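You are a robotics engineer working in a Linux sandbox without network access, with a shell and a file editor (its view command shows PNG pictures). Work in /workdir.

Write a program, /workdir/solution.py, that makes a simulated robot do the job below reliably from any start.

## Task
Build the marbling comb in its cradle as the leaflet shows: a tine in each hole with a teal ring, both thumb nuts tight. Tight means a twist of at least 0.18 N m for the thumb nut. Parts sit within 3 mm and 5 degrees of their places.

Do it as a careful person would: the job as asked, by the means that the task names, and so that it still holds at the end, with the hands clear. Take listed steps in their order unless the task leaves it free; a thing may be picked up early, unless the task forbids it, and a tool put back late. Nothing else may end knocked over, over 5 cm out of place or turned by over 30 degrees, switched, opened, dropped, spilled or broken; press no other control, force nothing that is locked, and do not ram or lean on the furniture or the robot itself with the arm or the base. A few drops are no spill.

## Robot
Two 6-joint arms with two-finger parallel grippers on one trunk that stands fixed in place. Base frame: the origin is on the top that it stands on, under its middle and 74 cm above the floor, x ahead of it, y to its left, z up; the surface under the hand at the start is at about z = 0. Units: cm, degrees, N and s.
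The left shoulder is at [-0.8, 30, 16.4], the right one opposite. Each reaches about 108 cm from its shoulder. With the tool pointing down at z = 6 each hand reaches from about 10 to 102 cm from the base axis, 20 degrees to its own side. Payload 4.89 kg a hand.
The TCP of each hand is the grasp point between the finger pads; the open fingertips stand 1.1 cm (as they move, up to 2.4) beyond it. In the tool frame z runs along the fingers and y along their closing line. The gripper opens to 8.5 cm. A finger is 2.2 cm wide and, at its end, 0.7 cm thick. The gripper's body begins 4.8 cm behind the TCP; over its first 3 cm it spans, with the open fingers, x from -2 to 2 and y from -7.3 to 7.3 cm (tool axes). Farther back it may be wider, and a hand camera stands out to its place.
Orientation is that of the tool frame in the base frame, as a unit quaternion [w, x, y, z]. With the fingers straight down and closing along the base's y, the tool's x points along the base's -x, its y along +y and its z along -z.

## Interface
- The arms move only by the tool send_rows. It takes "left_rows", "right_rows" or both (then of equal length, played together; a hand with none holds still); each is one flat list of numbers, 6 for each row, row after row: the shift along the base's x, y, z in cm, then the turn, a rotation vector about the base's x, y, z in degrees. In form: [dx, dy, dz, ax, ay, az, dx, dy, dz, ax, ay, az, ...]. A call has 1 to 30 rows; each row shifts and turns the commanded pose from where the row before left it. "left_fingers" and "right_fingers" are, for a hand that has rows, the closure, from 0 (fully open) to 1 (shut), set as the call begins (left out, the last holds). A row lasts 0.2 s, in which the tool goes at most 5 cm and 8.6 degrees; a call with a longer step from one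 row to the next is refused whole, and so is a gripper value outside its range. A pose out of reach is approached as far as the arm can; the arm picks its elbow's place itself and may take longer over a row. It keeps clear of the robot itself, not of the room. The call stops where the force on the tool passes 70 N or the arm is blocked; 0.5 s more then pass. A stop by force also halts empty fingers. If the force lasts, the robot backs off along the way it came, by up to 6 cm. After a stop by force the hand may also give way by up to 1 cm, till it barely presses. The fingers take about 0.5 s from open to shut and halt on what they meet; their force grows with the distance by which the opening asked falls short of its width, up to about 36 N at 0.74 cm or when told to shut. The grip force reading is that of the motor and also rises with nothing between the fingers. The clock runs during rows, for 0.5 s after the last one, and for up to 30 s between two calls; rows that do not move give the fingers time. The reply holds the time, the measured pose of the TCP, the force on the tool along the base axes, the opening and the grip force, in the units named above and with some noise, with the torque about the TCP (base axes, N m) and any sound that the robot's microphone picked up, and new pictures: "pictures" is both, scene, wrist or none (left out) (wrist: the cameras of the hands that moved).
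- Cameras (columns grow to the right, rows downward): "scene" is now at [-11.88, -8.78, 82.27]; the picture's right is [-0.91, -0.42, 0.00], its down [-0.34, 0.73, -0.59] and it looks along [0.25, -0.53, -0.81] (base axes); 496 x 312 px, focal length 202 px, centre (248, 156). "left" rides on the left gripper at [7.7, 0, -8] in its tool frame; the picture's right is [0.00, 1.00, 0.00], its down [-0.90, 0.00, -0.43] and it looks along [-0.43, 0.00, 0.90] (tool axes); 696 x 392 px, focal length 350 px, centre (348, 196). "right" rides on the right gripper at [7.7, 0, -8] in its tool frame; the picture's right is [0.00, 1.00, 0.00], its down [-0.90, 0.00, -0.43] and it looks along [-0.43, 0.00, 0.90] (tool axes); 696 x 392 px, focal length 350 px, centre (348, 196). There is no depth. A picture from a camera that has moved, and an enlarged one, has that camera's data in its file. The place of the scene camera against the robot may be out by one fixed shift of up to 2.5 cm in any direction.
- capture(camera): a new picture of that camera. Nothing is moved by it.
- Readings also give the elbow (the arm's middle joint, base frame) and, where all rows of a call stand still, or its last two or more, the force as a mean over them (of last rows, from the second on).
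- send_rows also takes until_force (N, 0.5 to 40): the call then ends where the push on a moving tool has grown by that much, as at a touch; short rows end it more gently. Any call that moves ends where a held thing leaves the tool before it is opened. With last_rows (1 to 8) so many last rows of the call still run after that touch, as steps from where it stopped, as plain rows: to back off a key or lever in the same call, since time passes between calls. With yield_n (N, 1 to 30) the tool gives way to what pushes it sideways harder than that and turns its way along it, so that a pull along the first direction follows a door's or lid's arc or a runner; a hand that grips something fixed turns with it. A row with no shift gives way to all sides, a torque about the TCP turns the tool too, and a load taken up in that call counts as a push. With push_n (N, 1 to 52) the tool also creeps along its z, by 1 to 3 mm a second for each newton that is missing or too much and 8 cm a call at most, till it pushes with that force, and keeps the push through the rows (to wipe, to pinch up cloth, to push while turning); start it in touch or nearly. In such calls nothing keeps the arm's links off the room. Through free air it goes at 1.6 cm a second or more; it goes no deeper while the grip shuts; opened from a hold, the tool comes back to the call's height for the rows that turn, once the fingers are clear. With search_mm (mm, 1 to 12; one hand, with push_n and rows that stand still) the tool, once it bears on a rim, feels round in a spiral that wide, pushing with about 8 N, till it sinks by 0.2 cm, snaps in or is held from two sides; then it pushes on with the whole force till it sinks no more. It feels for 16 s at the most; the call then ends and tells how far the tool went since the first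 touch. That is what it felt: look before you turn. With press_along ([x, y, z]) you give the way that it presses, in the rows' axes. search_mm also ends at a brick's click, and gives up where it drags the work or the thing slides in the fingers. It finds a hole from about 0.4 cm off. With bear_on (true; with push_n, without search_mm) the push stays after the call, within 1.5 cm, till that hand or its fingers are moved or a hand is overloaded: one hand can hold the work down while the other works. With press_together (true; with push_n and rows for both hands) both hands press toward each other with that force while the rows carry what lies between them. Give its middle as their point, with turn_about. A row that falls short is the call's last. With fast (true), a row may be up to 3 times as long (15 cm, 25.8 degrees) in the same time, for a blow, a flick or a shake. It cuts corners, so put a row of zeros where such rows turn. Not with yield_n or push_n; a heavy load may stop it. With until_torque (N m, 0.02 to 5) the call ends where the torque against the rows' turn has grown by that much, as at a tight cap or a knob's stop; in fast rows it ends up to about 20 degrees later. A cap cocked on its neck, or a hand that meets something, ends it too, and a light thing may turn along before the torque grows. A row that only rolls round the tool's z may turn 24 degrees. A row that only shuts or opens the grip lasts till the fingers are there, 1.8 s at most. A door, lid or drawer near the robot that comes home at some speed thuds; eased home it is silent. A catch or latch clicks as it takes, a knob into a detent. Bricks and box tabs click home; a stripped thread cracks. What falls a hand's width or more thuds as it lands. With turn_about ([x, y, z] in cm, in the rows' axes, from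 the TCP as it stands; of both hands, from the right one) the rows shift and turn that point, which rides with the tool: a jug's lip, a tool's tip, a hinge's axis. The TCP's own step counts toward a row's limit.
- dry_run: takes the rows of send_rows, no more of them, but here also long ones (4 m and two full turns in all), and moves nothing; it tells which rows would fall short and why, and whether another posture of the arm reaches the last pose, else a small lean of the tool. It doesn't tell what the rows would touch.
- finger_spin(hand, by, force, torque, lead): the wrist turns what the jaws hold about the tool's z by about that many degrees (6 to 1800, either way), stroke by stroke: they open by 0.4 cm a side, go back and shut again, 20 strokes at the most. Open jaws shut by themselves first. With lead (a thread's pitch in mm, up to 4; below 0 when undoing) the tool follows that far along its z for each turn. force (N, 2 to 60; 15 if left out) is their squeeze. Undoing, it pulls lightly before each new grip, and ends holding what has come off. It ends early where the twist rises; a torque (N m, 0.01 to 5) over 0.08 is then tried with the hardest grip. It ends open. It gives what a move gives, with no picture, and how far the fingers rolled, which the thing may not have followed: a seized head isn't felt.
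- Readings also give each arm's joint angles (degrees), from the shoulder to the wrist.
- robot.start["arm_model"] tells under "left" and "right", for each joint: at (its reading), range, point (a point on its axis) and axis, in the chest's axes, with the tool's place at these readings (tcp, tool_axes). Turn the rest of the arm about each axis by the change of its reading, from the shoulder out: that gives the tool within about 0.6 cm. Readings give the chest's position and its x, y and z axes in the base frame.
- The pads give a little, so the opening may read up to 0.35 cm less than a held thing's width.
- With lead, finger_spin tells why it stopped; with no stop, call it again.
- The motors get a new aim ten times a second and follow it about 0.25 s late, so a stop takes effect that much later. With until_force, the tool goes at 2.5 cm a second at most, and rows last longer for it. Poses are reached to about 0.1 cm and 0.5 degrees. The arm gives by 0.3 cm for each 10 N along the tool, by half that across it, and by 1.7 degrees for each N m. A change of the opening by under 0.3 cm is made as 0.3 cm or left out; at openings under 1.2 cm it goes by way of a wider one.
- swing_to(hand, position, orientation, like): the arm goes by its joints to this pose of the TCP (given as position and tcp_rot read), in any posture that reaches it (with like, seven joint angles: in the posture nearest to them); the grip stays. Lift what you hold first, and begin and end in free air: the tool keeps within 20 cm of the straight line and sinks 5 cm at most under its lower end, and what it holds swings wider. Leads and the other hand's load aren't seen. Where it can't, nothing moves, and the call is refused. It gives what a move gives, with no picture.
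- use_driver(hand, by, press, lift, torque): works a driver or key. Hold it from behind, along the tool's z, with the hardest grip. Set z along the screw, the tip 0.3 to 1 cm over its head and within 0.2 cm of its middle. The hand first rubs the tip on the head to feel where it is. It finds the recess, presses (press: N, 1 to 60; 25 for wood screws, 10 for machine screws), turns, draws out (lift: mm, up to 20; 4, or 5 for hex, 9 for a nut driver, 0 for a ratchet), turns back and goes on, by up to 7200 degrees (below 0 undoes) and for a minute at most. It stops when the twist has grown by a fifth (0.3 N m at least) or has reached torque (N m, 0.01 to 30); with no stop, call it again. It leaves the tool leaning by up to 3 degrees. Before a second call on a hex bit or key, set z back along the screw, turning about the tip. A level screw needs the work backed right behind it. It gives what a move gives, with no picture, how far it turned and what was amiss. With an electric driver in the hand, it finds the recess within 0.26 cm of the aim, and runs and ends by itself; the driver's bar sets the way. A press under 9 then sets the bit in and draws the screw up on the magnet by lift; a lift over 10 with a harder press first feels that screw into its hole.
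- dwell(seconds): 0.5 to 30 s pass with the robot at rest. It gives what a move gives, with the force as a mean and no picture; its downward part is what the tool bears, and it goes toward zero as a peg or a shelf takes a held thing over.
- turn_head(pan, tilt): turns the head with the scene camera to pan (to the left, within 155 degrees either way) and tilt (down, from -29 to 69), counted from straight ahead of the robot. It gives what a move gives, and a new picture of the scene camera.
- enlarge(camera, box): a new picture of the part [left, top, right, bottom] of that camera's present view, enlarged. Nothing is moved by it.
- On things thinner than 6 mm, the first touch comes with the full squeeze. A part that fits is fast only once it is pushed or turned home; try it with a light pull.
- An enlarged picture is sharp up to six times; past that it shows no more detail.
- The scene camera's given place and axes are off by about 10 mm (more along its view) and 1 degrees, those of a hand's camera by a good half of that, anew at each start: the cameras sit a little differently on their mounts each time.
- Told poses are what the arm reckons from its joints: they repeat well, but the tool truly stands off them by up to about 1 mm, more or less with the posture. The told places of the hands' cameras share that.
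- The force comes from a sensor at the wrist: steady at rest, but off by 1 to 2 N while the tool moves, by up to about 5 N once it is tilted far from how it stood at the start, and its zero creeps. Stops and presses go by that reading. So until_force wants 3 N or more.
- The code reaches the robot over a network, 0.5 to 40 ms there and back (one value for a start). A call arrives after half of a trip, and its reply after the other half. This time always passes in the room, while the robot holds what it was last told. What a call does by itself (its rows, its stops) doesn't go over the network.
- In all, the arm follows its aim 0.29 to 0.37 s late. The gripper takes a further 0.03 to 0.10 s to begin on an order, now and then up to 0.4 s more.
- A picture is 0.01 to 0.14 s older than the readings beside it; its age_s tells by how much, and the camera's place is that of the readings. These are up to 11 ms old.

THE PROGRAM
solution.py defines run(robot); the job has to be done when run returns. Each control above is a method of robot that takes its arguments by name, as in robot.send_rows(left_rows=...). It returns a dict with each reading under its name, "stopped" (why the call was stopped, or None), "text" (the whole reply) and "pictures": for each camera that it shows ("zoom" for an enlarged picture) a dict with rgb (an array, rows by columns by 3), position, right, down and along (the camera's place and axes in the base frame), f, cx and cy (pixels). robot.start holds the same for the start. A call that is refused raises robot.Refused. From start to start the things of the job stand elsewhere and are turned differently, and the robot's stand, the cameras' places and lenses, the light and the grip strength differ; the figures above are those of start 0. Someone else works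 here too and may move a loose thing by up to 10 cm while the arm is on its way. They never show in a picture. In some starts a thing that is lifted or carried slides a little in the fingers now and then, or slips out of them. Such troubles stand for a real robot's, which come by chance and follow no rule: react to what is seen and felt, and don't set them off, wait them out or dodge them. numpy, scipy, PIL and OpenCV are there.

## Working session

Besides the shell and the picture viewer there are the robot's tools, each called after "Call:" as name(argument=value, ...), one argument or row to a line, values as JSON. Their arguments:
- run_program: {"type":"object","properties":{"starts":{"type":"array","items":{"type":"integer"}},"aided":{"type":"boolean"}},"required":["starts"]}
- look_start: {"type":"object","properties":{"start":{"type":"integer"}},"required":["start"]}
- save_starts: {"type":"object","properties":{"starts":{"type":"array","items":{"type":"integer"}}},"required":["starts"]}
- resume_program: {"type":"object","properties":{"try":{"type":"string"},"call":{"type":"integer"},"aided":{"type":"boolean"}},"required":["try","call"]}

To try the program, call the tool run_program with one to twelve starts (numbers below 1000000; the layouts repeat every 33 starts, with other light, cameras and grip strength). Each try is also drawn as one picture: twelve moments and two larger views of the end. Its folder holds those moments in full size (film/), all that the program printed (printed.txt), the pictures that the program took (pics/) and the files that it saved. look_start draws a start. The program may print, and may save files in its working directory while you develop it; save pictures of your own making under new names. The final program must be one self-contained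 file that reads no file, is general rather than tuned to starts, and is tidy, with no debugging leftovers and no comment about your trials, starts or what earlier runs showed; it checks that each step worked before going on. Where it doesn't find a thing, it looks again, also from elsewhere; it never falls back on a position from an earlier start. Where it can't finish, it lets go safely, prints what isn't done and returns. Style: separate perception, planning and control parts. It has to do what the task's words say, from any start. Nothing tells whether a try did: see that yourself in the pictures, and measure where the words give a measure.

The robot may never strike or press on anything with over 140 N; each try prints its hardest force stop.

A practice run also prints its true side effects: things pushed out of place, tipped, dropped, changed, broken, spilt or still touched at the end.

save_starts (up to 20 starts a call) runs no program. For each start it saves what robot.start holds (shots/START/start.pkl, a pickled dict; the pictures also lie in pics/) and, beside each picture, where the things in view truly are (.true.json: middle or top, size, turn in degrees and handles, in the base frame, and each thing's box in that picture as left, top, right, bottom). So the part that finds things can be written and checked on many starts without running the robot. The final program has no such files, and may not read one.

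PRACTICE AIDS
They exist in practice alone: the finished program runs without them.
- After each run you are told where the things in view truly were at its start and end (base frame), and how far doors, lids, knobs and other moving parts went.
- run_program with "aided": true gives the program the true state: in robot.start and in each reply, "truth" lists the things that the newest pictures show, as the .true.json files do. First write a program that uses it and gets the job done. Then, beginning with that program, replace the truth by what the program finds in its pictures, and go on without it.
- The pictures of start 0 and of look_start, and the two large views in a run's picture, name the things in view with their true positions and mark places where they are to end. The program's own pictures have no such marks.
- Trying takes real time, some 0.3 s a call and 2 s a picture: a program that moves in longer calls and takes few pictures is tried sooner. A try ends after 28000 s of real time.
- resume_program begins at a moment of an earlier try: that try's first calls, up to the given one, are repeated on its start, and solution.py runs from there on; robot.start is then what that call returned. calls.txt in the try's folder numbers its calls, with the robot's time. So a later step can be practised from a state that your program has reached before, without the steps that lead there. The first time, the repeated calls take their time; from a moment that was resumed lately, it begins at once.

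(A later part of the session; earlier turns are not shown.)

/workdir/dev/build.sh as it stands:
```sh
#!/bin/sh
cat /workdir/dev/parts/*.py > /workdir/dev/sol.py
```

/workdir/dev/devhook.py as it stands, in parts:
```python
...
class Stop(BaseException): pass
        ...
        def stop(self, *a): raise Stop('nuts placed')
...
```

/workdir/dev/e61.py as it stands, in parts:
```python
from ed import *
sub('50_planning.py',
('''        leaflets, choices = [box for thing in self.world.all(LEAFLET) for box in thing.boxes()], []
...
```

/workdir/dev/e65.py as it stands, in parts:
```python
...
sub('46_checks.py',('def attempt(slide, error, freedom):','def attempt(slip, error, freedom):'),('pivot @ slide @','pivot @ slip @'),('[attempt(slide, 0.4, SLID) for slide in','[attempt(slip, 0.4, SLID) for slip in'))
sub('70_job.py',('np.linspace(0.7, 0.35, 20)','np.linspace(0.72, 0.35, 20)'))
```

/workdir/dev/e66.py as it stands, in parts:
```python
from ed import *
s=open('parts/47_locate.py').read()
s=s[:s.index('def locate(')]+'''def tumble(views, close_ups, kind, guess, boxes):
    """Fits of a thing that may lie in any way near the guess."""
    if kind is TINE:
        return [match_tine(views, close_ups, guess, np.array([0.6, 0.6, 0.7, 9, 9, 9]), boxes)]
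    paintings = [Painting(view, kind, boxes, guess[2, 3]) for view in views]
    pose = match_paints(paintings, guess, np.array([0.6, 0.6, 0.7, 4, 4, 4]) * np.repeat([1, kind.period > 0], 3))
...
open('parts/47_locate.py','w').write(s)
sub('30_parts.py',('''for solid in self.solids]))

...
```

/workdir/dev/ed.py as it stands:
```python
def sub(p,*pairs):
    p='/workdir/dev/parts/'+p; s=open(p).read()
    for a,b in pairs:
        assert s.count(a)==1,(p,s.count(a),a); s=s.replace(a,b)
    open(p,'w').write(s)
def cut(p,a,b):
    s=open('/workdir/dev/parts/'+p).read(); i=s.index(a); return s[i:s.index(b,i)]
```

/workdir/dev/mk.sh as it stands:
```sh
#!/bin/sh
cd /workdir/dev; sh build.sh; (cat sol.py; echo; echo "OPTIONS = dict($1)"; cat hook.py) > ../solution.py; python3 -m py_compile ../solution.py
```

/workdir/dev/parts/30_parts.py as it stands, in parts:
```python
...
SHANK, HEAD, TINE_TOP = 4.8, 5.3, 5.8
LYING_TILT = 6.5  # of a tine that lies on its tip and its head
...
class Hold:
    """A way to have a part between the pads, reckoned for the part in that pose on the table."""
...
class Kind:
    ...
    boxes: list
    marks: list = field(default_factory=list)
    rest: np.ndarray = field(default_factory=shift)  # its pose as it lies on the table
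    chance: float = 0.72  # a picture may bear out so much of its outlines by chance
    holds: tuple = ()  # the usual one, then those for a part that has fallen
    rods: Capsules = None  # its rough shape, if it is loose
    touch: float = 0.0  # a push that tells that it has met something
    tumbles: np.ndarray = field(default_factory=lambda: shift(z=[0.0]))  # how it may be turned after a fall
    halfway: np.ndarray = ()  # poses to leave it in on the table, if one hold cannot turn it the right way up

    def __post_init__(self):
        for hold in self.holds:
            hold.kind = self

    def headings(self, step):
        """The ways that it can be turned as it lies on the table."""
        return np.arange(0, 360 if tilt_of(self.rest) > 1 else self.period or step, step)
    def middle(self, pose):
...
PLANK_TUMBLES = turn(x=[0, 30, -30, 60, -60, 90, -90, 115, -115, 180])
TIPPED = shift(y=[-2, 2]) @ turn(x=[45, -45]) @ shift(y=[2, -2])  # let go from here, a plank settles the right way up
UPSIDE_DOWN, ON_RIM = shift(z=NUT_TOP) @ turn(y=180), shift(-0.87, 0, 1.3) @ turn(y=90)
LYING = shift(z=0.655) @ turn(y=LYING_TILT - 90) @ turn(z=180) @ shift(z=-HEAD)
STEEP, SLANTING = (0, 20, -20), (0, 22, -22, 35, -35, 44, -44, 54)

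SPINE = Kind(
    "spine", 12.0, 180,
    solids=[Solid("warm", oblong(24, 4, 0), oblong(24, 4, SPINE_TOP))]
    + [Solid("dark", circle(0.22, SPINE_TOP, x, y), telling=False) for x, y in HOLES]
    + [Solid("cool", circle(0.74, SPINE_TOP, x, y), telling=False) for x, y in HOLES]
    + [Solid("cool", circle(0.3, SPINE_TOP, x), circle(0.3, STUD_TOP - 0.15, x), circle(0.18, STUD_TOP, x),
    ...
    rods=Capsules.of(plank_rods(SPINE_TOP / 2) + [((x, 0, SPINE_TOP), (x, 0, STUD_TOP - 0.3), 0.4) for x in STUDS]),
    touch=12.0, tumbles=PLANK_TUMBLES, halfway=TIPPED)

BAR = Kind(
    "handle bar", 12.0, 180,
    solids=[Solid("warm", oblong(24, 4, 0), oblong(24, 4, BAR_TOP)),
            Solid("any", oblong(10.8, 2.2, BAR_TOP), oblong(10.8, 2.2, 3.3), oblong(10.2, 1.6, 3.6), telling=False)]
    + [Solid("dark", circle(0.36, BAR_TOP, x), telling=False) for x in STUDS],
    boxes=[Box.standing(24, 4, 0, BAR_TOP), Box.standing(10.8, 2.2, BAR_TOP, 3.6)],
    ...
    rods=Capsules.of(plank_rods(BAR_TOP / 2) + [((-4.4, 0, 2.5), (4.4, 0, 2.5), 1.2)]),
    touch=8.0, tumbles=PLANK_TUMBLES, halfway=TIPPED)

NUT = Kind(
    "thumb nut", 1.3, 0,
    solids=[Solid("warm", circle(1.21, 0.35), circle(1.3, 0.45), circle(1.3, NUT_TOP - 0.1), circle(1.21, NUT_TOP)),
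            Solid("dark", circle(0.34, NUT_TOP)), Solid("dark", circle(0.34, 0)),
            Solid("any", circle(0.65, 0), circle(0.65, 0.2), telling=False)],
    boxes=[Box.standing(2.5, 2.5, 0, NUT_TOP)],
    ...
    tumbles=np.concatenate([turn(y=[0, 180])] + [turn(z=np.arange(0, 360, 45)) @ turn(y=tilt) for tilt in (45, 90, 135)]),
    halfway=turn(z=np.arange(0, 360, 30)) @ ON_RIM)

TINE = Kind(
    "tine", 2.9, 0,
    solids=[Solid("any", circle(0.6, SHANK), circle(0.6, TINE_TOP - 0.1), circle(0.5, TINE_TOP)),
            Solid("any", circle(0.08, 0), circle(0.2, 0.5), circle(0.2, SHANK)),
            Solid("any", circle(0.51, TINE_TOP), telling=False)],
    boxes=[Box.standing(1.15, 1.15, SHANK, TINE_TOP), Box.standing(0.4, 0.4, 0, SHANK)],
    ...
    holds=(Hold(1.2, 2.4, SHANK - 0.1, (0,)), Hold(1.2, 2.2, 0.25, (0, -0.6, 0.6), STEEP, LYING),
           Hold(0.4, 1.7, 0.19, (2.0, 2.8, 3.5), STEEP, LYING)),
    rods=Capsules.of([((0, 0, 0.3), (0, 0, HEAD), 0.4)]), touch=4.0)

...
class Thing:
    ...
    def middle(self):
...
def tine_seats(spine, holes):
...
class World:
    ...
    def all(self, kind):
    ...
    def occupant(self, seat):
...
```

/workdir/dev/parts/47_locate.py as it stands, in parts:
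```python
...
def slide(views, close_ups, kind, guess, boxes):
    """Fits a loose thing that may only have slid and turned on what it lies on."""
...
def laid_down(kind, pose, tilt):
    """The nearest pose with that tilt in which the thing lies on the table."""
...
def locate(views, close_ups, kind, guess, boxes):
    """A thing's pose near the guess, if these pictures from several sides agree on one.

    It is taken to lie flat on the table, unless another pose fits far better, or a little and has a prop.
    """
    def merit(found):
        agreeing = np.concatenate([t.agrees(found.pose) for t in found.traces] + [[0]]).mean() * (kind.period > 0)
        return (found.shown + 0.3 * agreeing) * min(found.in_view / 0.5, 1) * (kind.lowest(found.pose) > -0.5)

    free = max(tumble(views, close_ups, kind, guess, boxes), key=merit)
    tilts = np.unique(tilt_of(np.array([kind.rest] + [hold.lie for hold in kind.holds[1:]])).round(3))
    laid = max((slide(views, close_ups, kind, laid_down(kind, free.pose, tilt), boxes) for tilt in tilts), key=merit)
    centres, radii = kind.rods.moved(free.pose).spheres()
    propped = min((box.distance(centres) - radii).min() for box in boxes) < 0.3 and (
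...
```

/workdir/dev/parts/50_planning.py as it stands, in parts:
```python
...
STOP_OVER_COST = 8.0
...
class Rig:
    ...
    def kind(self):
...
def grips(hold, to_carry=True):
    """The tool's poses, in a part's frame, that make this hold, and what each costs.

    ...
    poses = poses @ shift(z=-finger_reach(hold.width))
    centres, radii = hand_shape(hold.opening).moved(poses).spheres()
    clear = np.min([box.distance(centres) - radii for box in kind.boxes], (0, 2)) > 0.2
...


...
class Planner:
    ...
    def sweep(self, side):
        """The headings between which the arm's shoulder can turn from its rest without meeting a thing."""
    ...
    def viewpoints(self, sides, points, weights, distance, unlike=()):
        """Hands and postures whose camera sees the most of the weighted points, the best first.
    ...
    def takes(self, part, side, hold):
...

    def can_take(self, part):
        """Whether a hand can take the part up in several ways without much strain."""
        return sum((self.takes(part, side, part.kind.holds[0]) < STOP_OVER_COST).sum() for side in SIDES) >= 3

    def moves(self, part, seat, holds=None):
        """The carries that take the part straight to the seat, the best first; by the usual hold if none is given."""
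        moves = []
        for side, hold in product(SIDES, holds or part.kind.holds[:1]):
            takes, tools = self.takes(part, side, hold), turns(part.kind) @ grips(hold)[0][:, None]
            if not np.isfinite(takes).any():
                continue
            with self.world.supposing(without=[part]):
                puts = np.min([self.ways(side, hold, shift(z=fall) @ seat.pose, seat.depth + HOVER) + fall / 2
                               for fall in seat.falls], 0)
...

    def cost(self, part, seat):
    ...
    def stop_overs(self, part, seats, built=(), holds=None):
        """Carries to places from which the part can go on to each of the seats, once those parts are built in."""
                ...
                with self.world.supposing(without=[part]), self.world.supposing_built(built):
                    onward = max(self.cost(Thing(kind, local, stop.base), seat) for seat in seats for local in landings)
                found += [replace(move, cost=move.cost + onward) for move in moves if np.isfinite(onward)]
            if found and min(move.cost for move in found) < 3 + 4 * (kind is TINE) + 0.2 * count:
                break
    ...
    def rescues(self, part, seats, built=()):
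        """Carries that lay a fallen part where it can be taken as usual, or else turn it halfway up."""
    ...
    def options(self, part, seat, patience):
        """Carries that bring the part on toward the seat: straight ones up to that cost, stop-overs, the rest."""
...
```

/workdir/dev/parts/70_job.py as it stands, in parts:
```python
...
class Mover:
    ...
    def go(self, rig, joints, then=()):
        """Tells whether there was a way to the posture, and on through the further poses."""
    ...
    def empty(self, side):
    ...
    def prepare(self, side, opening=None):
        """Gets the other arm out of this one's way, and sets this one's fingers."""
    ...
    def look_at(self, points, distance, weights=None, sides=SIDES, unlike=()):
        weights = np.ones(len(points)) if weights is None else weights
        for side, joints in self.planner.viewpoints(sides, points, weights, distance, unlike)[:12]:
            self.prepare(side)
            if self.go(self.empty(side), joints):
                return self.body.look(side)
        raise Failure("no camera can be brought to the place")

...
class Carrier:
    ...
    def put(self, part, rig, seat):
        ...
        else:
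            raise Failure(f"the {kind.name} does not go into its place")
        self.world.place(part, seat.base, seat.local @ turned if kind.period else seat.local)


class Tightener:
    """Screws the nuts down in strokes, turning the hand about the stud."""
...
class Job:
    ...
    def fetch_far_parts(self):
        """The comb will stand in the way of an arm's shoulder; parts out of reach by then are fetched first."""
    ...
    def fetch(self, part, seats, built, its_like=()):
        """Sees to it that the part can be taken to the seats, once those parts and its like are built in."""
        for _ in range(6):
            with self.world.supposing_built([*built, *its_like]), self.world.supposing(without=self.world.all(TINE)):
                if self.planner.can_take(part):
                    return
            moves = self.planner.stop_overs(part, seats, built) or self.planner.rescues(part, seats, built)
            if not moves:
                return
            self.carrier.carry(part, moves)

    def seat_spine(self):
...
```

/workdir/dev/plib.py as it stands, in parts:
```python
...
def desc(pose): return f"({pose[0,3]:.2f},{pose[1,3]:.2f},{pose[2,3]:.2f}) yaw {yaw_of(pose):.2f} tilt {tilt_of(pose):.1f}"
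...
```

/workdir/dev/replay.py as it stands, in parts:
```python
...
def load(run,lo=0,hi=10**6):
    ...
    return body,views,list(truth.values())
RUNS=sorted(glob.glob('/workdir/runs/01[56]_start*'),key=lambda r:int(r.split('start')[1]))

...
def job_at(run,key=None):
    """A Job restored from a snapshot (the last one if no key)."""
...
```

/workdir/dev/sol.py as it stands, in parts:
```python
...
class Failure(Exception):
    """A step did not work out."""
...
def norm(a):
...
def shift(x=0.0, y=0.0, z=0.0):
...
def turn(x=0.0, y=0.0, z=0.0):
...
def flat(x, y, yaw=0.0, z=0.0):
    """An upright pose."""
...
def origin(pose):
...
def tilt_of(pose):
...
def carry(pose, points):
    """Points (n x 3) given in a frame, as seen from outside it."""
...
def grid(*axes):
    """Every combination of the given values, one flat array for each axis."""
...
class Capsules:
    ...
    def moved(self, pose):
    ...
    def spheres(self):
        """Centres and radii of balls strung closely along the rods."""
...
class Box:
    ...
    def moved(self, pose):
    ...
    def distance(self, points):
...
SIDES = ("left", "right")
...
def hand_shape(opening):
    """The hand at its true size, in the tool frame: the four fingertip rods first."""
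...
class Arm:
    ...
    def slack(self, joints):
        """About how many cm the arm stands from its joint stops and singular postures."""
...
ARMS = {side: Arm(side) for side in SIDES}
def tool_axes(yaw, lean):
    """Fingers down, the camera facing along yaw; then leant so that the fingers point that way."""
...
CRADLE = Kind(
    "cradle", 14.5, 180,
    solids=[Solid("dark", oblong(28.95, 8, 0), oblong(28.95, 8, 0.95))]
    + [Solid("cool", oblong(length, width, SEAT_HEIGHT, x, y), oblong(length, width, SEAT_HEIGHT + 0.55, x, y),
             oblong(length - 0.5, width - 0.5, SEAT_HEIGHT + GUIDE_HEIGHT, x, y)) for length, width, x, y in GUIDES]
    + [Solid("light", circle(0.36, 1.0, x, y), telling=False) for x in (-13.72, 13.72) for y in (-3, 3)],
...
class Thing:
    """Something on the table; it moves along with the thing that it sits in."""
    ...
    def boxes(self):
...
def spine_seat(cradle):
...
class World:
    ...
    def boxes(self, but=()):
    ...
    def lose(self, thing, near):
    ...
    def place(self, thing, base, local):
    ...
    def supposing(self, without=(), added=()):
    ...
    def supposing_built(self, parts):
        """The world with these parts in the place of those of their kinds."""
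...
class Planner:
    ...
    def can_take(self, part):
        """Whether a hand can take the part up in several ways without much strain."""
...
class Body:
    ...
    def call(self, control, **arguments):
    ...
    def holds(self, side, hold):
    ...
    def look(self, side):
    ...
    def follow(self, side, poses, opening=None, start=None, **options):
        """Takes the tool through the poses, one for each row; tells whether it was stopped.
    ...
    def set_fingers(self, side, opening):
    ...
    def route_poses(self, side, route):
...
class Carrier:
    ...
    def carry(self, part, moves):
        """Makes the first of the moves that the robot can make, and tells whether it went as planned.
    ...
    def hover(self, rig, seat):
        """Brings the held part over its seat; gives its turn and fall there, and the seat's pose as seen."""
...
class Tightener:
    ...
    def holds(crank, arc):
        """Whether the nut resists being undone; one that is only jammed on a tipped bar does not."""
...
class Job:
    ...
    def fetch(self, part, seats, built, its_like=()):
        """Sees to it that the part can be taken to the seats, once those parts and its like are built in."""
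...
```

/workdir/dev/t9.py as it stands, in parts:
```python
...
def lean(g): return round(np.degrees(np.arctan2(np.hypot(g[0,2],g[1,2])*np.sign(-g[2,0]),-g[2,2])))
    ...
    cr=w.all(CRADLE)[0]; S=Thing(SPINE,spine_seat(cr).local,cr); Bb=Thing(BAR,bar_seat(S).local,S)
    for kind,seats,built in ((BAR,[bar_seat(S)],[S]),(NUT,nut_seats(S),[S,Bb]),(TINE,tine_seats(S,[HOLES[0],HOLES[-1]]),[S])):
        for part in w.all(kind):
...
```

```bash
cd /workdir/dev; cat > e70.py <<'E'
from ed import *
sub('30_parts.py',
('''LYING = shift(z=0.655) @ turn(y=LYING_TILT - 90) @ turn(z=180) @ shift(z=-HEAD)
''','''LYING = shift(z=0.655) @ turn(y=LYING_TILT - 90) @ turn(z=180) @ shift(z=-HEAD)
CROSSWISE = shift(z=0.6) @ turn(x=90) @ shift(z=-HEAD)  # the pads take the head by its two faces, over the shank
'''),
('''           Hold(0.4, 1.7, 0.19, (2.0, 2.8, 3.5), STEEP, LYING)),
''','''           Hold(0.4, 1.7, 0.19, (2.0, 2.8, 3.5), STEEP, LYING),
           Hold(TINE_TOP - SHANK, 2.0, 0.82, (0, -0.4, 0.4, -0.75, 0.75), (0,), CROSSWISE)),
'''),
('''    halfway: np.ndarray = ()''','''    tilts: tuple = (0,)  # those in which it can lie on the table by itself
    halfway: np.ndarray = ()'''),
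('''    touch=12.0, tumbles=PLANK_TUMBLES, halfway=TIPPED)''','''    touch=12.0, tumbles=PLANK_TUMBLES, tilts=(0, 90), halfway=TIPPED)'''),
('''    touch=8.0, tumbles=PLANK_TUMBLES, halfway=TIPPED)''','''    touch=8.0, tumbles=PLANK_TUMBLES, tilts=(0, 90), halfway=TIPPED)'''),
('''    halfway=turn(z=np.arange(0, 360, 30)) @ ON_RIM)''','''    tilts=(0, 90, 180), halfway=turn(z=np.arange(0, 360, 30)) @ ON_RIM)'''),
('''(0, 0, HEAD), 0.4)]), touch=4.0)''','''(0, 0, HEAD), 0.4)]), touch=4.0, tilts=(90 - LYING_TILT,))'''),
)
sub('47_locate.py',
('''    tilts = np.unique(tilt_of(np.array([kind.rest] + [hold.lie for hold in kind.holds[1:]])).round(3))
    laid = max((slide(views, close_ups, kind, laid_down(kind, free.pose, tilt), boxes) for tilt in tilts), key=merit)''',
'''    laid = max((slide(views, close_ups, kind, laid_down(kind, free.pose, tilt), boxes) for tilt in kind.tilts), key=merit)'''))
sub('50_planning.py',
('''    centres, radii = hand_shape(hold.opening).moved(poses).spheres()''','''    centres, radii = hand_shape(hold.opening)[4:].moved(poses).spheres()'''))
E
python3 e70.py; sh build.sh; cat > t51.py <<'E'
from replay import *
import time
for k in (SPINE,BAR,NUT,TINE):
    print(k.name,[len(grips(h)[0]) for h in k.holds], tilt_of(k.rest))
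for r in sys.argv[1:]:
    job,extra,keys=job_at('/workdir/runs/'+r); w,p=job.world,job.planner
    sp=w.all(SPINE)[0]; seats=[s for s in tine_seats(sp,job.holes) if not w.occupant(s)]
    for t in w.all(TINE):
        if t.base is None:
            print(r,desc(t.pose),t.middle(),[(s[0],k,int(np.isfinite(p.takes(t,s,h)).sum()),p.takes(t,s,h).min().round(1)) for s in SIDES for k,h in enumerate(TINE.holds)])
            t0=time.time(); m=list(p.options(t,seats[0],8)); print(len(m),[(x.side,TINE.holds.index(x.hold),round(x.cost,1),origin(x.seat.pose).round()) for x in m[:3]],time.time()-t0)
E
python3 t51.py 038_start109 038_start118
```

```text
spine [23, 18] 0.0
handle bar [29, 18] 0.0
thumb nut [7, 16, 48] 0.0
tine [10, 18, 18, 10] 83.5
038_start109 (35.44,-45.31,0.14) yaw -95.65 tilt 83.5 [ 34.917 -50.551   0.742] [('l', 0, 0, np.float64(inf)), ('l', 1, 0, np.float64(inf)), ('l', 2, 0, np.float64(inf)), ('l', 3, 0, np.float64(inf)), ('r', 0, 0, np.float64(inf)), ('r', 1, 0, np.float64(inf)), ('r', 2, 0, np.float64(inf)), ('r', 3, 12, np.float64(0.2))]
2 [('right', 3, np.float64(4.6), array([ 33., -25.,   0.])), ('right', 3, np.float64(4.6), array([ 33., -25.,   0.]))] 1.7746593952178955
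038_start118 (16.32,-44.59,0.14) yaw 116.80 tilt 83.5 [ 13.943 -39.894   0.742] [('l', 0, 0, np.float64(inf)), ('l', 1, 0, np.float64(inf)), ('l', 2, 0, np.float64(inf)), ('l', 3, 0, np.float64(inf)), ('r', 0, 0, np.float64(inf)), ('r', 1, 0, np.float64(inf)), ('r', 2, 0, np.float64(inf)), ('r', 3, 0, np.float64(inf))]
0 [] 0.5370171070098877
```

```bash
cd /workdir/dev; grep -h "TEST DROP\|located" ../runs/03[78]*/trace.txt | cut -c1-100 | paste - - | head -40; cat > t52.py <<'E'
# coverage of fallen tines
from replay import *
import time
rng=np.random.default_rng(1); res=[]
for r in sys.argv[2:]:
    run='/workdir/runs/'+r; snaps=pickle.load(open(run+'/snaps.pkl','rb'))
    keys=[k for k,s in sorted(snaps.items()) if k[1]=='carry' and s['things'][s['extra'][0]][0]=='tine' and any(n=='spine' and b is not None for n,_,b,_ in s['things'])]
    for trial in range(int(sys.argv[1])):
        job,(part,),_=job_at(run,keys[rng.integers(len(keys))]); w,p=job.world,job.planner
        a,b=part.middle(),origin(w.all(SPINE)[0].pose)+[0,rng.uniform(-7.5,7.5),0]
        w.lose(part,a); boxes=w.boxes()
        def gap(pose):
            P=carry(pose,[(0,0,z) for z in (0.1,1,2,3,4,5.3)]); R=np.array([.1,.2,.2,.2,.2,.6])
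            return min(min((bx.distance(P)-R).min() for bx in boxes),(norm((P-ARMS['right'].foot)[:,:2])-R-7.6).min(),(norm(P[:,:2])-R-4.5).min())
        while True:
            c=a+(b-a)*min(1,rng.uniform(-.1,1.3))+rng.normal(size=3)*5; pose=flat(*c[:2],rng.uniform(0,360))@LYING
            if gap(pose)>0: break
        tip=origin(pose); way=rng.choice([-1,1])
        for k in range(int(rng.uniform(0,120))):
            q=shift(*tip)@turn(z=way*1.5)@shift(*-tip)@pose
            if gap(q)<0: break
            pose=q
        w.place(part,None,pose)
        ok=[k for k,h in enumerate(TINE.holds) if any(np.isfinite(p.takes(part,s,h)).any() for s in SIDES)]
        res.append(ok)
        if not ok: print(r,'head',part.middle().round(1)[:2],'tip',origin(pose).round(1)[:2],'gap',round(gap(pose),2),'cradle',origin(w.all(CRADLE)[0].pose).round()[1],flush=True)
print(len(res),'none',np.mean([not o for o in res]),'first hold',[np.mean([o[:1]==[k] for o in res]).round(2) for k in range(len(TINE.holds))])
E
python3 t52.py 60 038_start109 038_start118 038_start115 038_start100
```

```text
##    located [ 35.22 -65.55   0.6 ] 0.0	## Trying again, as TEST DROP tine at [ 36. -23.   5.].
##    located [ 38.8  -25.36   0.74] 83.5	##    located [ 22.86 -17.97   0.7 ] 0.0
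## Trying again, as TEST DROP tine at [ 20. -39.  16.].	## Trying again, as TEST DROP thumb nut at [ 21. -51.  14.].
##    located [ 27.19 -53.29   0.7 ] 0.0	## Trying again, as TEST DROP thumb nut at [ 21. -51.  14.].
## Trying again, as TEST DROP thumb nut at [ 30. -36.   5.].	##    located [ 29.99 -36.04   0.7 ] 0.0
## Trying again, as TEST DROP tine at [ 21. -20.   5.].	##    located [ 17.08 -17.92   0.74] 83.5
## Trying again, as TEST DROP tine at [ 39. -39.  14.].	##    located [ 34.92 -50.55   0.74] 83.5
## Trying again, as TEST DROP tine at [ 37. -21.   5.].	##    located [ 35.5  -19.17   0.74] 83.5
## Trying again, as TEST DROP tine at [ 21. -42.  16.].	##    located [ 20.35 -46.33   6.75] 80.0
##    located [ 37.98 -33.52   0.6 ] 0.0	## Trying again, as TEST DROP thumb nut at [ 33. -45.   9.].
##    located [ 36.08 -60.24   0.7 ] 180.0	##    located [ 33.89 -52.17   0.7 ] 0.0
## Trying again, as TEST DROP tine at [ 23. -62.  16.].	##    located [  6.58 -73.24   0.96] 80.9
## Trying again, as TEST DROP tine at [ 30. -35.   5.].	##    located [ 29.73 -36.6    0.74] 83.5
## Trying again, as TEST DROP tine at [ 22. -36.  16.].	## Trying again, as TEST DROP tine at [ 21. -44.  16.].
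## Trying again, as TEST DROP tine at [ 30. -35.   5.].	##    located [ 30.05 -38.73   0.74] 83.5
## Trying again, as TEST DROP tine at [ 22. -43.  18.].	##    located [ 13.94 -39.89   0.74] 83.5
038_start109 head [ 19.  -58.3] tip [ 23.6 -55.7] gap 0.14 cradle -41.0
038_start109 head [ 12.3 -47.7] tip [ 14.1 -42.7] gap 0.03 cradle -41.0
038_start109 head [ 14.2 -41.3] tip [ 13.1 -46.5] gap 0.01 cradle -41.0
038_start109 head [ 17.7 -13.6] tip [ 22.9 -12.5] gap 0.04 cradle -41.0
038_start109 head [  9.9 -61.2] tip [  8.2 -56.2] gap 6.78 cradle -41.0
038_start109 head [ 17.9 -13.5] tip [ 23.1 -12.7] gap 0.01 cradle -41.0
038_start109 head [ 14.8 -56.3] tip [  9.6 -55.7] gap 1.22 cradle -41.0
038_start109 head [ 25.  -46.1] tip [ 28.9 -49.6] gap 0.01 cradle -41.0
038_start109 head [ 24.6 -56.1] tip [ 19.4 -56.2] gap 0.0 cradle -41.0
038_start118 head [ 14.8 -68.6] tip [ 16.6 -63.7] gap 3.22 cradle -46.0
038_start118 head [ 25.2 -58.7] tip [ 25.  -53.4] gap 0.04 cradle -46.0
038_start118 head [ 25.1 -54.4] tip [ 25.  -59.6] gap 0.01 cradle -46.0
038_start118 head [ 31.9 -78.2] tip [ 34.4 -73.5] gap 0.1 cradle -46.0
038_start118 head [ 15.9 -47.3] tip [ 14.5 -52.4] gap 0.02 cradle -46.0
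038_start118 head [ 33.6 -71.3] tip [ 31.8 -66.3] gap 2.79 cradle -46.0
038_start118 head [ 15.8 -43.6] tip [ 13.8 -48.4] gap 0.08 cradle -46.0
038_start118 head [  8.2 -29. ] tip [  9.8 -34. ] gap 1.19 cradle -46.0
038_start118 head [ 29.6 -68. ] tip [ 24.4 -67.2] gap 6.71 cradle -46.0
038_start118 head [ 25.2 -58.3] tip [ 30.3 -57.3] gap 0.02 cradle -46.0
038_start118 head [ 11.9 -55.2] tip [ 11.5 -50. ] gap 2.04 cradle -46.0
038_start118 head [ 14.2 -41.4] tip [ 15.2 -46.6] gap 0.04 cradle -46.0
038_start118 head [ 41.7 -84.7] tip [ 46.9 -84.7] gap 4.99 cradle -46.0
038_start118 head [ 13.  -59.7] tip [ 18.2 -60.9] gap 0.02 cradle -46.0
038_start118 head [ 13.9 -39.3] tip [ 12.4 -34.2] gap 0.13 cradle -46.0
038_start115 head [ 29.5 -46.2] tip [ 28.5 -41. ] gap 0.08 cradle -41.0
038_start115 head [ 15.8 -49.1] tip [ 15.7 -54.4] gap 0.06 cradle -41.0
038_start115 head [ 28.9 -43.8] tip [ 30.9 -48.7] gap 0.01 cradle -41.0
038_start115 head [ 14.5 -44.6] tip [ 16.4 -39.7] gap 0.04 cradle -41.0
038_start115 head [  7.1 -51.6] tip [ 11.5 -54.5] gap 1.42 cradle -41.0
038_start100 head [ 12.7 -46.8] tip [ 15.3 -51.4] gap 0.02 cradle -41.0
038_start100 head [ 11.8 -48. ] tip [ 15.3 -44.2] gap 0.17 cradle -41.0
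240 none 0.12916666666666668 first hold [np.float64(0.3), np.float64(0.26), np.float64(0.18), np.float64(0.12)]
```

```bash
cd /workdir/dev; cat > t53.py <<'E'
from replay import *
for r,lo,hi in (('038_start109',200,400),('038_start118',130,300)):
    run='/workdir/runs/'+r; snaps=pickle.load(open(run+'/snaps.pkl','rb'))
    for k in [k for k in sorted(snaps) if k[1]=='carry' and lo<=k[0]<=hi][:2]:
        job,(part,),_=job_at(run,k); w,p=job.world,job.planner
        cr=w.all(CRADLE)[0]; S=Thing(SPINE,spine_seat(cr).local,cr)
        with w.supposing_built([S]), w.supposing(without=w.all(TINE)):
            print(r,k,desc(part.pose),[np.sort(p.takes(part,s,TINE.holds[0]).ravel())[:8].round(1) for s in SIDES],p.can_take(part))
print(grips(TINE.holds[0])[1])
E
python3 t53.py
```

```text
038_start109 (214, 'carry') (33.40,-15.39,0.06) yaw -57.78 tilt 83.5 [array([inf, inf, inf, inf, inf, inf, inf, inf]), array([2.6, 2.8, inf, inf, inf, inf, inf, inf])] False
038_start109 (244, 'carry') (33.22,-15.49,0.06) yaw -59.99 tilt 83.5 [array([inf, inf, inf, inf, inf, inf, inf, inf]), array([2.6, 2.8, inf, inf, inf, inf, inf, inf])] False
038_start118 (145, 'carry') (29.99,-41.17,0.06) yaw 90.12 tilt 83.5 [array([2.8, inf, inf, inf, inf, inf, inf, inf]), array([2.8, inf, inf, inf, inf, inf, inf, inf])] False
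038_start118 (185, 'carry') (30.19,-41.62,0.06) yaw 89.67 tilt 83.5 [array([2.8, inf, inf, inf, inf, inf, inf, inf]), array([2.8, inf, inf, inf, inf, inf, inf, inf])] False
[0.    0.23  0.562 0.774 1.638 2.822 4.326 2.25  2.    2.25 ]
```

```bash
cd /workdir/dev; cat > e71.py <<'E'
from ed import *
sub('50_planning.py',
(cut('50_planning.py','    def can_take(self, part):','    def moves(self'),
'''    def can_take(self, part):
        return any(np.isfinite(self.takes(part, side, part.kind.holds[0])).any() for side in SIDES)

    def in_reach(self, point):
        """Whether a hand gets to the table at that point with its fingers about upright, so with reach to spare."""
        tools = shift(*point[:2], 3) @ tool_axes(*grid(np.arange(0, 360, 15), (0, 25)))
        for side, arm in ARMS.items():
            joints, (low, high) = np.nan_to_num(arm.joints(tools)), self.sweep(side)
            if ((arm.slack(joints) > 0) & (joints[:, 0] > low) & (joints[:, 0] < high)).any():
                return True
        return False

'''),
('''                    onward = max(self.cost(Thing(kind, local, stop.base), seat) for seat in seats for local in landings)
''','''                    onward = max(self.cost(Thing(kind, local, stop.base), seat) for seat in seats for local in landings)
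                    onward += 0 if self.in_reach(kind.middle(stop.pose)) else STOP_OVER_COST
'''))
sub('70_job.py',
('''                if self.planner.can_take(part):
                    return
            moves = self.planner.stop_overs(part, seats, built) or self.planner.rescues(part, seats, built)
            if not moves:
                return
            self.carrier.carry(part, moves)
''','''                if self.planner.can_take(part) and (fetched or self.planner.in_reach(part.middle())):
                    return
            moves = self.planner.stop_overs(part, seats, built) or self.planner.rescues(part, seats, built)
            if not moves:
                return
            fetched = self.carrier.carry(part, moves)
'''),
('''once those parts and its like are built in."""
''','''once those parts and its like are built in."""
        fetched = False
'''),
('''        for side, joints in self.planner.viewpoints(sides, points, weights, distance, unlike)[:12]:
            self.prepare(side)
            if self.go(self.empty(side), joints):
                return self.body.look(side)
''','''        for farther in (1.0, 1.35, 1.8):
            for side, joints in self.planner.viewpoints(sides, points, weights, farther * distance, unlike)[:12]:
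                self.prepare(side)
                if self.go(self.empty(side), joints):
                    return self.body.look(side)
'''),
('''            raise Failure(f"the {kind.name} does not go into its place")
''','''            raise Failure(f"the {kind.name} does not go into its place")
        if kind is TINE and not seat.base:  # it rolls at the least push, so it is to come to rest between the pads
            body.set_fingers(side, rig.hold.width + 0.45)
            body.call("dwell", seconds=1.5)
'''))
E
python3 e71.py; sh build.sh; python3 - <<'E'
s=open('/workdir/dev/t9.py').read()
a=s.index("    for kind,seats,built in"); b=s.index("    sp=w.all(SPINE)[0]")
s=s[:a]+'''    job=Job.__new__(Job); job.world,job.planner,job.body=w,p,b
    class C:
        def carry(s,part,moves):
            m=moves[0]; out.append(f"ferry-{part.kind.name[-3:]}({part.pose[0,3]:.0f},{part.pose[1,3]:.0f}):{m.side[0]}{lean(m.grip)}/{m.cost:.1f}@{m.seat.pose[0,3]:.0f},{m.seat.pose[1,3]:.0f}"); part.base,part.local=m.seat.base,m.seat.local; return True
    job.carrier=C(); job.fetch_far_parts()
'''+s[b:]
open('/workdir/dev/t9.py','w').write(s)
E
(timeout 560 python3 t9.py 0 2 > /tmp/a0.txt 2>&1 &) ; timeout 560 python3 t9.py 1 2 > /tmp/a1.txt 2>&1; sleep 5; sort -n /tmp/a0.txt /tmp/a1.txt
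```

```text
0 -46 [0, 120] ferry-bar(22,-66):r12/4.2@30,-48 ferry-nut(14,-73):r12/4.8@28,-16 ferry-ine(35,-84):r44/7.3@36,-41 ferry-ine(34,-80):r34/6.7@37,-23 ferry-ine(33,-76):r34/7.4@36,-57 ine:l12/3.9 ine:l12/0.9 ine:l12/1.0 ine:l12/1.1 ine:r34/3.6 ine:l34/3.7 ine:r34/4.0 bar:l12/3.2 nut:l42/3.4 stroke:r52/45/8.6 nut:l0/0.8 stroke:l0/180/2.6 stroke:l-42/45/12.8 22s
1 -41 [0, 120] ferry-bar(35,-65):r0/3.4@34,-52 ferry-ine(28,-71):r34/6.7@31,-29 ferry-ine(25,-68):r44/7.1@36,-29 ferry-ine(23,-65):r44/7.1@12,-29 ine:l12/3.3 ine:l0/0.7 ine:l0/0.8 ine:l12/0.9 ine:r34/3.6 ine:r34/3.6 ine:r34/3.7 bar:l22/2.3 nut:l32/2.2 stroke:l32/45/8.0 nut:l0/0.8 stroke:l12/180/2.0 stroke:l32/45/8.0 19s
2 -41 [0, 120] ferry-bar(17,-59):r22/3.6@32,-40 ferry-ine(33,-79):r34/6.7@28,-33 ferry-ine(31,-75):r44/7.0@40,-39 ferry-ine(30,-71):r44/7.4@38,-13 ine:l12/3.2 ine:l0/0.7 ine:l0/0.8 ine:l12/0.9 ine:r34/3.7 ine:l34/3.7 ine:r34/3.9 bar:l22/2.0 nut:l32/2.3 stroke:l32/45/7.9 nut:l0/0.8 stroke:l12/180/2.0 stroke:l32/45/7.9 21s
3 -41 [0, 120] ferry-bar(15,-61):r12/5.6@38,-58 ferry-nut(42,-80):r12/3.5@16,-20 ferry-ine(21,-81):r34/6.8@40,-31 ferry-ine(23,-78):r44/7.5@36,-9 ferry-ine(25,-74):r44/7.1@23,-24 ine:l12/2.8 ine:l0/0.8 ine:l0/0.8 ine:l12/0.9 ine:l34/3.6 ine:l34/3.7 ine:r34/3.9 bar:l42/3.9 nut:r32/2.1 stroke:l32/45/7.9 nut:l0/0.7 stroke:l12/180/2.0 stroke:l32/45/7.9 30s
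4 -36 [0, 120] ine:l0/1.0 ine:l12/0.9 ine:l12/0.9 ine:r12/1.4 ine:l12/1.6 ine:r22/1.9 ine:r22/1.9 bar:r32/2.6 nut:l32/2.3 stroke:l22/90/6.7 nut:l0/0.7 stroke:l12/180/2.0 stroke:l22/90/6.7 16s
5 -41 [0, 120] ferry-nut(29,-57):r12/3.4@34,-14 ferry-ine(32,-77):r34/7.4@28,-35 ferry-ine(34,-73):r44/7.9@30,-13 ferry-ine(35,-69):r44/8.3@39,-20 ine:l12/3.0 ine:l0/0.8 ine:l0/0.8 ine:l12/0.9 ine:r34/3.7 ine:l34/3.7 ine:l44/3.9 bar:l22/2.0 nut:l32/2.1 stroke:l32/45/7.9 nut:l0/0.8 stroke:l12/180/2.0 stroke:l32/45/7.9 25s
6 -41 [0, 120] ferry-nut(27,-76):r12/3.5@30,-24 ferry-ine(16,-75):r34/6.8@30,-35 ferry-ine(14,-71):r34/7.0@31,-13 ferry-ine(12,-68):r34/7.4@30,-47 ine:l12/3.2 ine:l0/0.7 ine:l0/0.8 ine:l12/0.9 ine:r34/3.7 ine:l34/3.7 ine:r34/3.8 bar:l22/2.1 nut:l32/2.1 stroke:l32/45/8.0 nut:l0/0.8 stroke:l12/180/2.0 stroke:l32/45/8.0 22s
7 -36 [0, 120] ferry-nut(41,-69):r12/2.6@30,-28 ine:l12/1.1 ine:l12/0.9 ine:l12/0.9 ine:r12/1.4 ine:l12/1.5 ine:r22/1.8 ine:r22/1.8 bar:r42/4.3 nut:l22/1.3 stroke:l22/90/6.8 nut:l0/0.8 stroke:l12/180/2.0 stroke:l22/90/6.8 19s
8 -41 [0, 120] ferry-bar(29,-62):r0/2.8@36,-40 ferry-nut(40,-70):r12/3.5@30,-26 ferry-ine(27,-78):r44/7.5@30,-39 ferry-ine(29,-74):r34/7.2@17,-9 ferry-ine(30,-71):r44/7.4@21,-24 ine:l12/3.1 ine:l0/0.7 ine:l0/0.8 ine:l12/0.9 ine:l34/3.7 ine:l44/3.9 ine:l44/4.0 bar:l22/2.0 nut:l32/2.2 stroke:l32/45/7.9 nut:l0/0.8 stroke:l12/180/2.0 stroke:l32/45/7.9 22s
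9 -41 [0, 120] ferry-bar(27,-59):r0/3.2@32,-54 ferry-nut(22,-75):r12/3.6@32,-26 ferry-ine(15,-81):r34/7.3@37,-37 ferry-ine(14,-77):r34/7.0@29,-15 ferry-ine(12,-73):r34/7.5@25,-23 ine:l12/3.0 ine:l0/0.7 ine:l0/0.8 ine:l12/0.9 ine:r34/3.8 ine:r34/3.9 ine:r34/3.9 bar:l22/2.2 nut:l32/2.2 stroke:l32/45/7.9 nut:l0/0.8 stroke:l12/180/2.0 stroke:l32/45/7.9 20s
10 -41 [0, 120] ferry-nut(41,-76):r12/3.5@20,-20 ferry-ine(16,-78):r44/7.6@30,-39 ferry-ine(16,-74):r34/7.0@31,-13 ferry-ine(16,-70):r34/7.0@39,-27 ine:l12/3.1 ine:l0/0.8 ine:l0/0.8 ine:l12/0.9 ine:r34/3.7 ine:r34/3.8 ine:l44/4.0 bar:l32/2.7 nut:l32/2.1 stroke:l32/45/7.9 nut:l0/0.7 stroke:l12/180/2.0 stroke:l32/45/7.9 19s
11 -41 [0, 120] ferry-nut(14,-84):r12/3.6@30,-32 ferry-ine(27,-77):r44/7.1@27,-13 ferry-ine(25,-73):r44/7.6@25,-23 ferry-ine(23,-70):r44/8.4@13,-33 ine:l12/2.9 ine:l0/0.8 ine:l0/0.8 ine:l12/1.0 ine:r34/3.8 ine:r34/3.8 ine:r44/4.3 bar:l22/2.1 nut:l32/2.2 stroke:l32/45/7.9 nut:l0/0.8 stroke:l12/180/2.0 stroke:l32/45/7.9 19s
12 -41 [0, 120] ferry-nut(25,-72):r12/3.5@20,-20 ferry-ine(16,-77):r34/7.2@39,-33 ferry-ine(15,-73):r34/7.5@41,-23 ferry-ine(15,-69):r44/7.6@29,-41 ine:l12/3.2 ine:l0/0.7 ine:l0/0.8 ine:l12/0.9 ine:l34/3.7 ine:l34/3.8 ine:r34/3.9 bar:l22/2.2 nut:l32/2.1 stroke:l32/45/8.0 nut:l0/0.8 stroke:l12/180/2.0 stroke:l32/45/8.0 19s
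13 -41 [0, 120] ferry-nut(9,-53):r42/8.7@30,-14 ferry-ine(18,-81):r34/6.8@30,-29 ferry-ine(15,-77):r34/6.9@21,-17 ferry-ine(13,-74):r34/6.9@27,-37 ine:l12/2.9 ine:l0/0.7 ine:l0/0.7 ine:l12/0.9 ine:r34/3.6 ine:l34/3.7 ine:r34/3.8 bar:l32/2.6 nut:l32/2.2 stroke:l32/45/7.8 nut:l0/0.8 stroke:l12/180/2.0 stroke:l32/45/7.8 27s
14 -46 [0, 120] ferry-nut(40,-72):r12/4.7@32,-34 ferry-ine(27,-80):r44/7.0@28,-39 ferry-ine(28,-77):r34/6.8@38,-33 ferry-ine(29,-73):r44/7.2@27,-15 ine:l12/4.1 ine:l12/0.9 ine:l12/1.0 ine:l12/1.1 ine:l34/3.7 ine:r34/3.7 ine:r34/3.8 bar:l32/5.4 nut:l42/3.3 stroke:r52/45/8.6 nut:l0/0.8 stroke:l12/135/2.6 stroke:l-42/45/12.8 19s
23 20 [135, -75] ine:r0/0.7 ine:l0/0.8 ine:l12/0.9 ine:l12/0.9 ine:l0/1.1 ine:l0/1.2 ine:l0/1.2 bar:l0/0.4 nut:l0/0.8 stroke:l12/180/2.0 nut:l0/1.1 stroke:r12/180/2.0 stroke:l12/180/2.0 23s
```

```bash
cd /workdir/dev; cat > x_slip.py <<'E'
# practice only: lets parts go on their way, inside the normal job
C,B,J=G['Carrier'],G['Body'],G['Job']; hover=C.hover; count={}
rng=np.random.default_rng(int(abs(robot.start['left_position'][1]*100+robot.start['right_position'][0]*1000))+opt.get('seed',0))
def my_hover(self,rig,seat):
    body=self.body; name=rig.kind.name.split()[-1]; chance=opt['p'].get(name,0)
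    if count.get(name,0)>=opt.get('most',2) or not rig.hold.usual or rng.random()>chance: return hover(self,rig,seat)
    count[name]=count.get(name,0)+1; travel=body.travel
    def cut(side,route,opening=None):
        poses=body.route_poses(side,route); k=max(1,int(len(poses)*min(1,rng.uniform(0,1.15))))
        body.follow(side,poses[:k]); body.follow(side,np.concatenate([poses[k:k+3],poses[:k+3][-1:]]),rig.hold.opening+1)
        raise G['Dropped'](f'TEST DROP {rig.kind.name} at {body.pose(side)[:3,3].round()}')
    body.travel=cut
    try: return hover(self,rig,seat)
    finally: body.travel=travel
C.hover=my_hover
if opt.get('no_tines'):
    G['BAR_SEAT']=G['SPINE_TOP']; J.set_tines=lambda self:None; fetch=J.fetch
    J.fetch=lambda self,part,*a: None if part.kind is G['TINE'] else fetch(self,part,*a)
    succeeds=J.succeeds
    def go_on(self,step):
        return succeeds(self,step)
    J.succeeds=go_on
E
sh mk.sh "no_screw=True,no_tines=True,extra='/workdir/dev/x_slip.py',p=dict(tine=0,nut=.7,bar=.7,spine=.8),most=2,seed=0"
```

```text
(no output)
```

Call:
run_program(
  starts=[100,103,106,109],
  aided=true,
)

```text
start 100: the program ran to its end; ended at 1144 s after 619 calls; force stops 0; side effects: none; picture: runs/040_start100/film.png
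truly, at the start (base frame, cm): comb spine middle [22.8, -18.0, 2.4], turned 179.0 degrees; comb tine middle [28.2, -4.1, 3.3], turned -57.0 degrees; comb tine middle [30.2, -7.5, 3.3], turned -57.0 degrees; comb tine middle [32.3, -10.9, 3.3], turned -57.0 degrees; comb tine middle [25.3, -68.3, 3.3], turned -54.0 degrees; comb tine middle [27.8, -71.4, 3.3], turned -54.0 degrees; comb handle bar middle [35.3, -65.5, 1.8], turned 92.0 degrees; thumb nut middle [15.6, -8.2, 0.7], turned -101.0 degrees; thumb nut middle [31.7, -36.4, 0.7], turned -18.0 degrees; tine holder middle [30.2, -7.5, 1.4], turned -59.0 degrees; walnut bow tie middle [34.0, 9.5, 0.7], turned 8.0 degrees; walnut bow tie middle [28.5, 9.5, 0.7], turned 3.0 degrees; comb leaflet middle [53.4, -39.0, 13.3], turned -94.0 degrees; walnut bow tie middle [23.0, 9.5, 0.7], turned -6.0 degrees; tine holder middle [25.3, -68.3, 1.4], turned -52.0 degrees; short frame bar middle [23.0, 19.1, 0.9], turned -3.0 degrees
truly, at the end (base frame, cm): comb spine middle [20.5, -41.0, 7.2], turned 90.0 degrees; comb tine middle [28.2, -4.1, 3.3], turned -57.0 degrees; comb tine middle [30.2, -7.5, 3.3], turned -57.0 degrees; comb tine middle [32.3, -10.9, 3.3], turned -57.0 degrees; comb tine middle [22.8, -65.1, 3.3], turned -54.0 degrees; comb tine middle [25.3, -68.3, 3.3], turned -54.0 degrees; comb tine middle [27.8, -71.4, 3.3], turned -54.0 degrees; comb handle bar middle [20.4, -40.9, 8.0], turned 90.0 degrees; thumb nut middle [20.5, -30.6, 9.7], turned -119.0 degrees; thumb nut middle [19.7, -35.9, 2.2], turned 141.0 degrees; frame leaflet middle [51.9, 45.0, 13.3], turned -90.0 degrees; walnut bow tie middle [34.0, 9.5, 0.7], turned 8.0 degrees; short frame bar middle [23.0, 19.1, 0.9], turned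 -3.0 degrees; walnut bow tie middle [28.5, 9.5, 0.7], turned 3.0 degrees
[54] Trying again, as TEST DROP handle bar at [ 36. -52.   6.].
[86] Trying again, as the part slipped from the left hand.
[115] Trying again, as TEST DROP spine at [ 26. -38.  15.].
[144] Trying again, as TEST DROP spine at [ 26. -41.  15.].
[337] Trying again, as TEST DROP thumb nut at [ 21. -51.  15.].
[432] A step failed, as the thumb nut was not found again.
[527] A step failed, as the thumb nut was not found again.
[617] A step failed, as the thumb nut was not found again.
[619] Not done: start the nuts, tighten the nuts.
[619] END 1143.7 cpu 175

start 103: the program ran to its end; ended at 1166 s after 833 calls; force stops 0; side effects: none; picture: runs/040_start103/film.png
truly, at the start (base frame, cm): comb spine middle [27.0, -16.1, 2.4], turned 14.0 degrees; comb tine middle [21.1, 1.7, 3.3], turned -84.0 degrees; comb tine middle [21.4, -2.3, 3.3], turned -84.0 degrees; comb tine middle [21.7, -6.3, 3.3], turned -84.0 degrees; comb handle bar middle [53.1, -68.4, 1.8], turned -123.0 degrees; thumb nut middle [31.5, -1.7, 0.7], turned -112.0 degrees; comb leaflet middle [53.2, -27.2, 13.3], turned -96.0 degrees; tine holder middle [22.2, -66.5, 1.4], turned -65.0 degrees; tine holder middle [21.4, -2.3, 1.4], turned -86.0 degrees; walnut bow tie middle [34.0, 14.5, 0.7], turned 8.0 degrees
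truly, at the end (base frame, cm): comb spine middle [20.5, -36.0, 7.2], turned 90.0 degrees; comb tine middle [21.1, 1.7, 3.3], turned -84.0 degrees; comb tine middle [21.4, -2.3, 3.3], turned -84.0 degrees; comb tine middle [21.7, -6.3, 3.3], turned -84.0 degrees; comb tine middle [20.5, -62.8, 3.3], turned -67.0 degrees; comb tine middle [22.2, -66.4, 3.3], turned -67.0 degrees; comb tine middle [23.9, -70.1, 3.3], turned -67.0 degrees; comb handle bar middle [20.5, -36.0, 8.0], turned -90.0 degrees; thumb nut middle [20.5, -25.6, 9.7], turned 136.0 degrees; thumb nut middle [20.5, -46.4, 9.7], turned 143.0 degrees; tine holder middle [22.2, -66.5, 1.4], turned -65.0 degrees; comb leaflet middle [53.2, -27.2, 13.3], turned -96.0 degrees; walnut bow tie middle [34.0, 14.5, 0.7], turned 8.0 degrees; walnut bow tie middle [28.5, 14.5, 0.7], turned 3.0 degrees; short frame bar middle [23.0, 24.1, 0.9], turned -3.0 degrees; walnut bow tie middle [23.0, 14.5, 0.7], turned -6.0 degrees
[53] Trying again, as TEST DROP spine at [ 28. -31.  13.].
[78] Trying again, as the spine is not where it was.
[97] Trying again, as the spine is not where it was.
[124] Trying again, as the spine is not where it was.
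[191] Trying again, as TEST DROP spine at [ 29. -28.  13.].
[251] Trying again, as TEST DROP handle bar at [ 39. -55.  32.].
[286] Trying again, as TEST DROP handle bar at [ 32. -41.  22.].
[478] Trying again, as the handle bar does not go into its place.
[633] Trying again, as the handle bar does not go into its place.
[715] Trying again, as TEST DROP thumb nut at [ 25. -20.  16.].
[833] STOP nuts placed
[833] END 1166.3 cpu 256

start 106: the program ran to its end; ended at 282 s after 139 calls; force stops 0; side effects: none; picture: runs/040_start106/film.png
truly, at the start (base frame, cm): comb spine middle [33.2, -44.5, 2.4], turned 111.0 degrees; comb tine middle [33.0, -4.8, 3.3], turned -80.0 degrees; comb tine middle [33.5, -8.7, 3.3], turned -80.0 degrees; comb tine middle [34.0, -12.7, 3.3], turned -80.0 degrees; comb tine middle [30.7, -63.1, 3.3], turned -105.0 degrees; comb tine middle [29.8, -67.0, 3.3], turned -105.0 degrees; comb tine middle [29.0, -70.9, 3.3], turned -105.0 degrees; comb handle bar middle [12.7, -70.7, 1.8], turned 128.0 degrees; thumb nut middle [37.6, -23.2, 0.7], turned 93.0 degrees; thumb nut middle [41.2, -68.5, 0.7], turned -62.0 degrees; tine holder middle [33.5, -8.7, 1.4], turned -82.0 degrees; comb leaflet middle [54.1, -27.6, 13.3], turned -89.0 degrees; walnut bow tie middle [34.0, 14.5, 0.7], turned 8.0 degrees; walnut bow tie middle [28.5, 14.5, 0.7], turned 3.0 degrees; tine holder middle [29.8, -67.0, 1.4], turned -103.0 degrees; walnut bow tie middle [23.0, 14.5, 0.7], turned -6.0 degrees
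truly, at the end (base frame, cm): comb spine middle [27.1, -36.8, 2.4], turned 92.0 degrees; comb tine middle [30.7, -63.1, 3.3], turned -105.0 degrees; comb tine middle [29.8, -67.0, 3.3], turned -105.0 degrees; comb tine middle [29.0, -70.9, 3.3], turned -105.0 degrees; comb handle bar middle [12.7, -70.7, 1.8], turned 128.0 degrees; thumb nut middle [37.6, -23.2, 0.7], turned 93.0 degrees; thumb nut middle [44.0, -61.1, 0.7], turned -13.0 degrees; frame leaflet middle [51.9, 50.0, 13.3], turned -90.0 degrees; short frame bar middle [23.0, 32.1, 0.9], turned 3.0 degrees; short frame bar middle [23.0, 24.1, 0.9], turned -3.0 degrees; walnut bow tie middle [23.0, 14.5, 0.7], turned -6.0 degrees
[42] Trying again, as TEST DROP thumb nut at [ 40. -34.  12.].
[124] Trying again, as TEST DROP spine at [ 27. -36.  14.].
[137] A step failed, as no hand can carry the spine.
[137] A step failed, as no hand can carry the spine.
[137] A step failed, as no hand can carry the spine.
[139] Not done: seat the spine, set the tines, lay the handle bar, start the nuts, tighten the nuts.
[139] END 282.2 cpu 141

start 109: the program ran to its end; ended at 172 s after 99 calls; force stops 0; side effects: none; picture: runs/040_start109/film.png
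truly, at the start (base frame, cm): comb spine middle [33.3, -29.3, 2.4], turned -60.0 degrees; comb tine middle [16.3, -70.1, 3.3], turned -95.0 degrees; comb tine middle [16.0, -74.1, 3.3], turned -95.0 degrees; comb tine middle [15.9, -78.1, 3.3], turned -95.0 degrees; comb handle bar middle [30.0, -55.1, 1.8], turned 72.0 degrees; thumb nut middle [27.1, 4.9, 0.7], turned 30.0 degrees; thumb nut middle [41.3, -75.8, 0.7], turned -120.0 degrees; tine holder middle [19.0, -6.7, 1.4], turned -115.0 degrees; tine holder middle [16.1, -74.1, 1.4], turned -93.0 degrees; comb leaflet middle [54.3, -40.4, 13.3], turned -86.0 degrees; short frame bar middle [23.0, 19.1, 0.9], turned -3.0 degrees
truly, at the end (base frame, cm): comb spine middle [27.0, -40.8, 2.4], turned -92.0 degrees; comb tine middle [16.3, -70.1, 3.3], turned -95.0 degrees; comb tine middle [16.0, -74.1, 3.3], turned -95.0 degrees; comb tine middle [15.9, -78.1, 3.3], turned -95.0 degrees; comb handle bar middle [30.1, -55.2, 1.8], turned 72.0 degrees; thumb nut middle [35.0, -38.1, 0.7], turned -131.0 degrees; frame leaflet middle [51.9, 45.0, 13.3], turned -90.0 degrees
[52] Trying again, as TEST DROP thumb nut at [ 30. -38.   5.].
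[84] Trying again, as TEST DROP spine at [ 26. -38.  15.].
[97] A step failed, as no hand can carry the spine.
[97] A step failed, as no hand can carry the spine.
[97] A step failed, as no hand can carry the spine.
[99] Not done: seat the spine, set the tines, lay the handle bar, start the nuts, tighten the nuts.
[99] END 172.4 cpu 44
```

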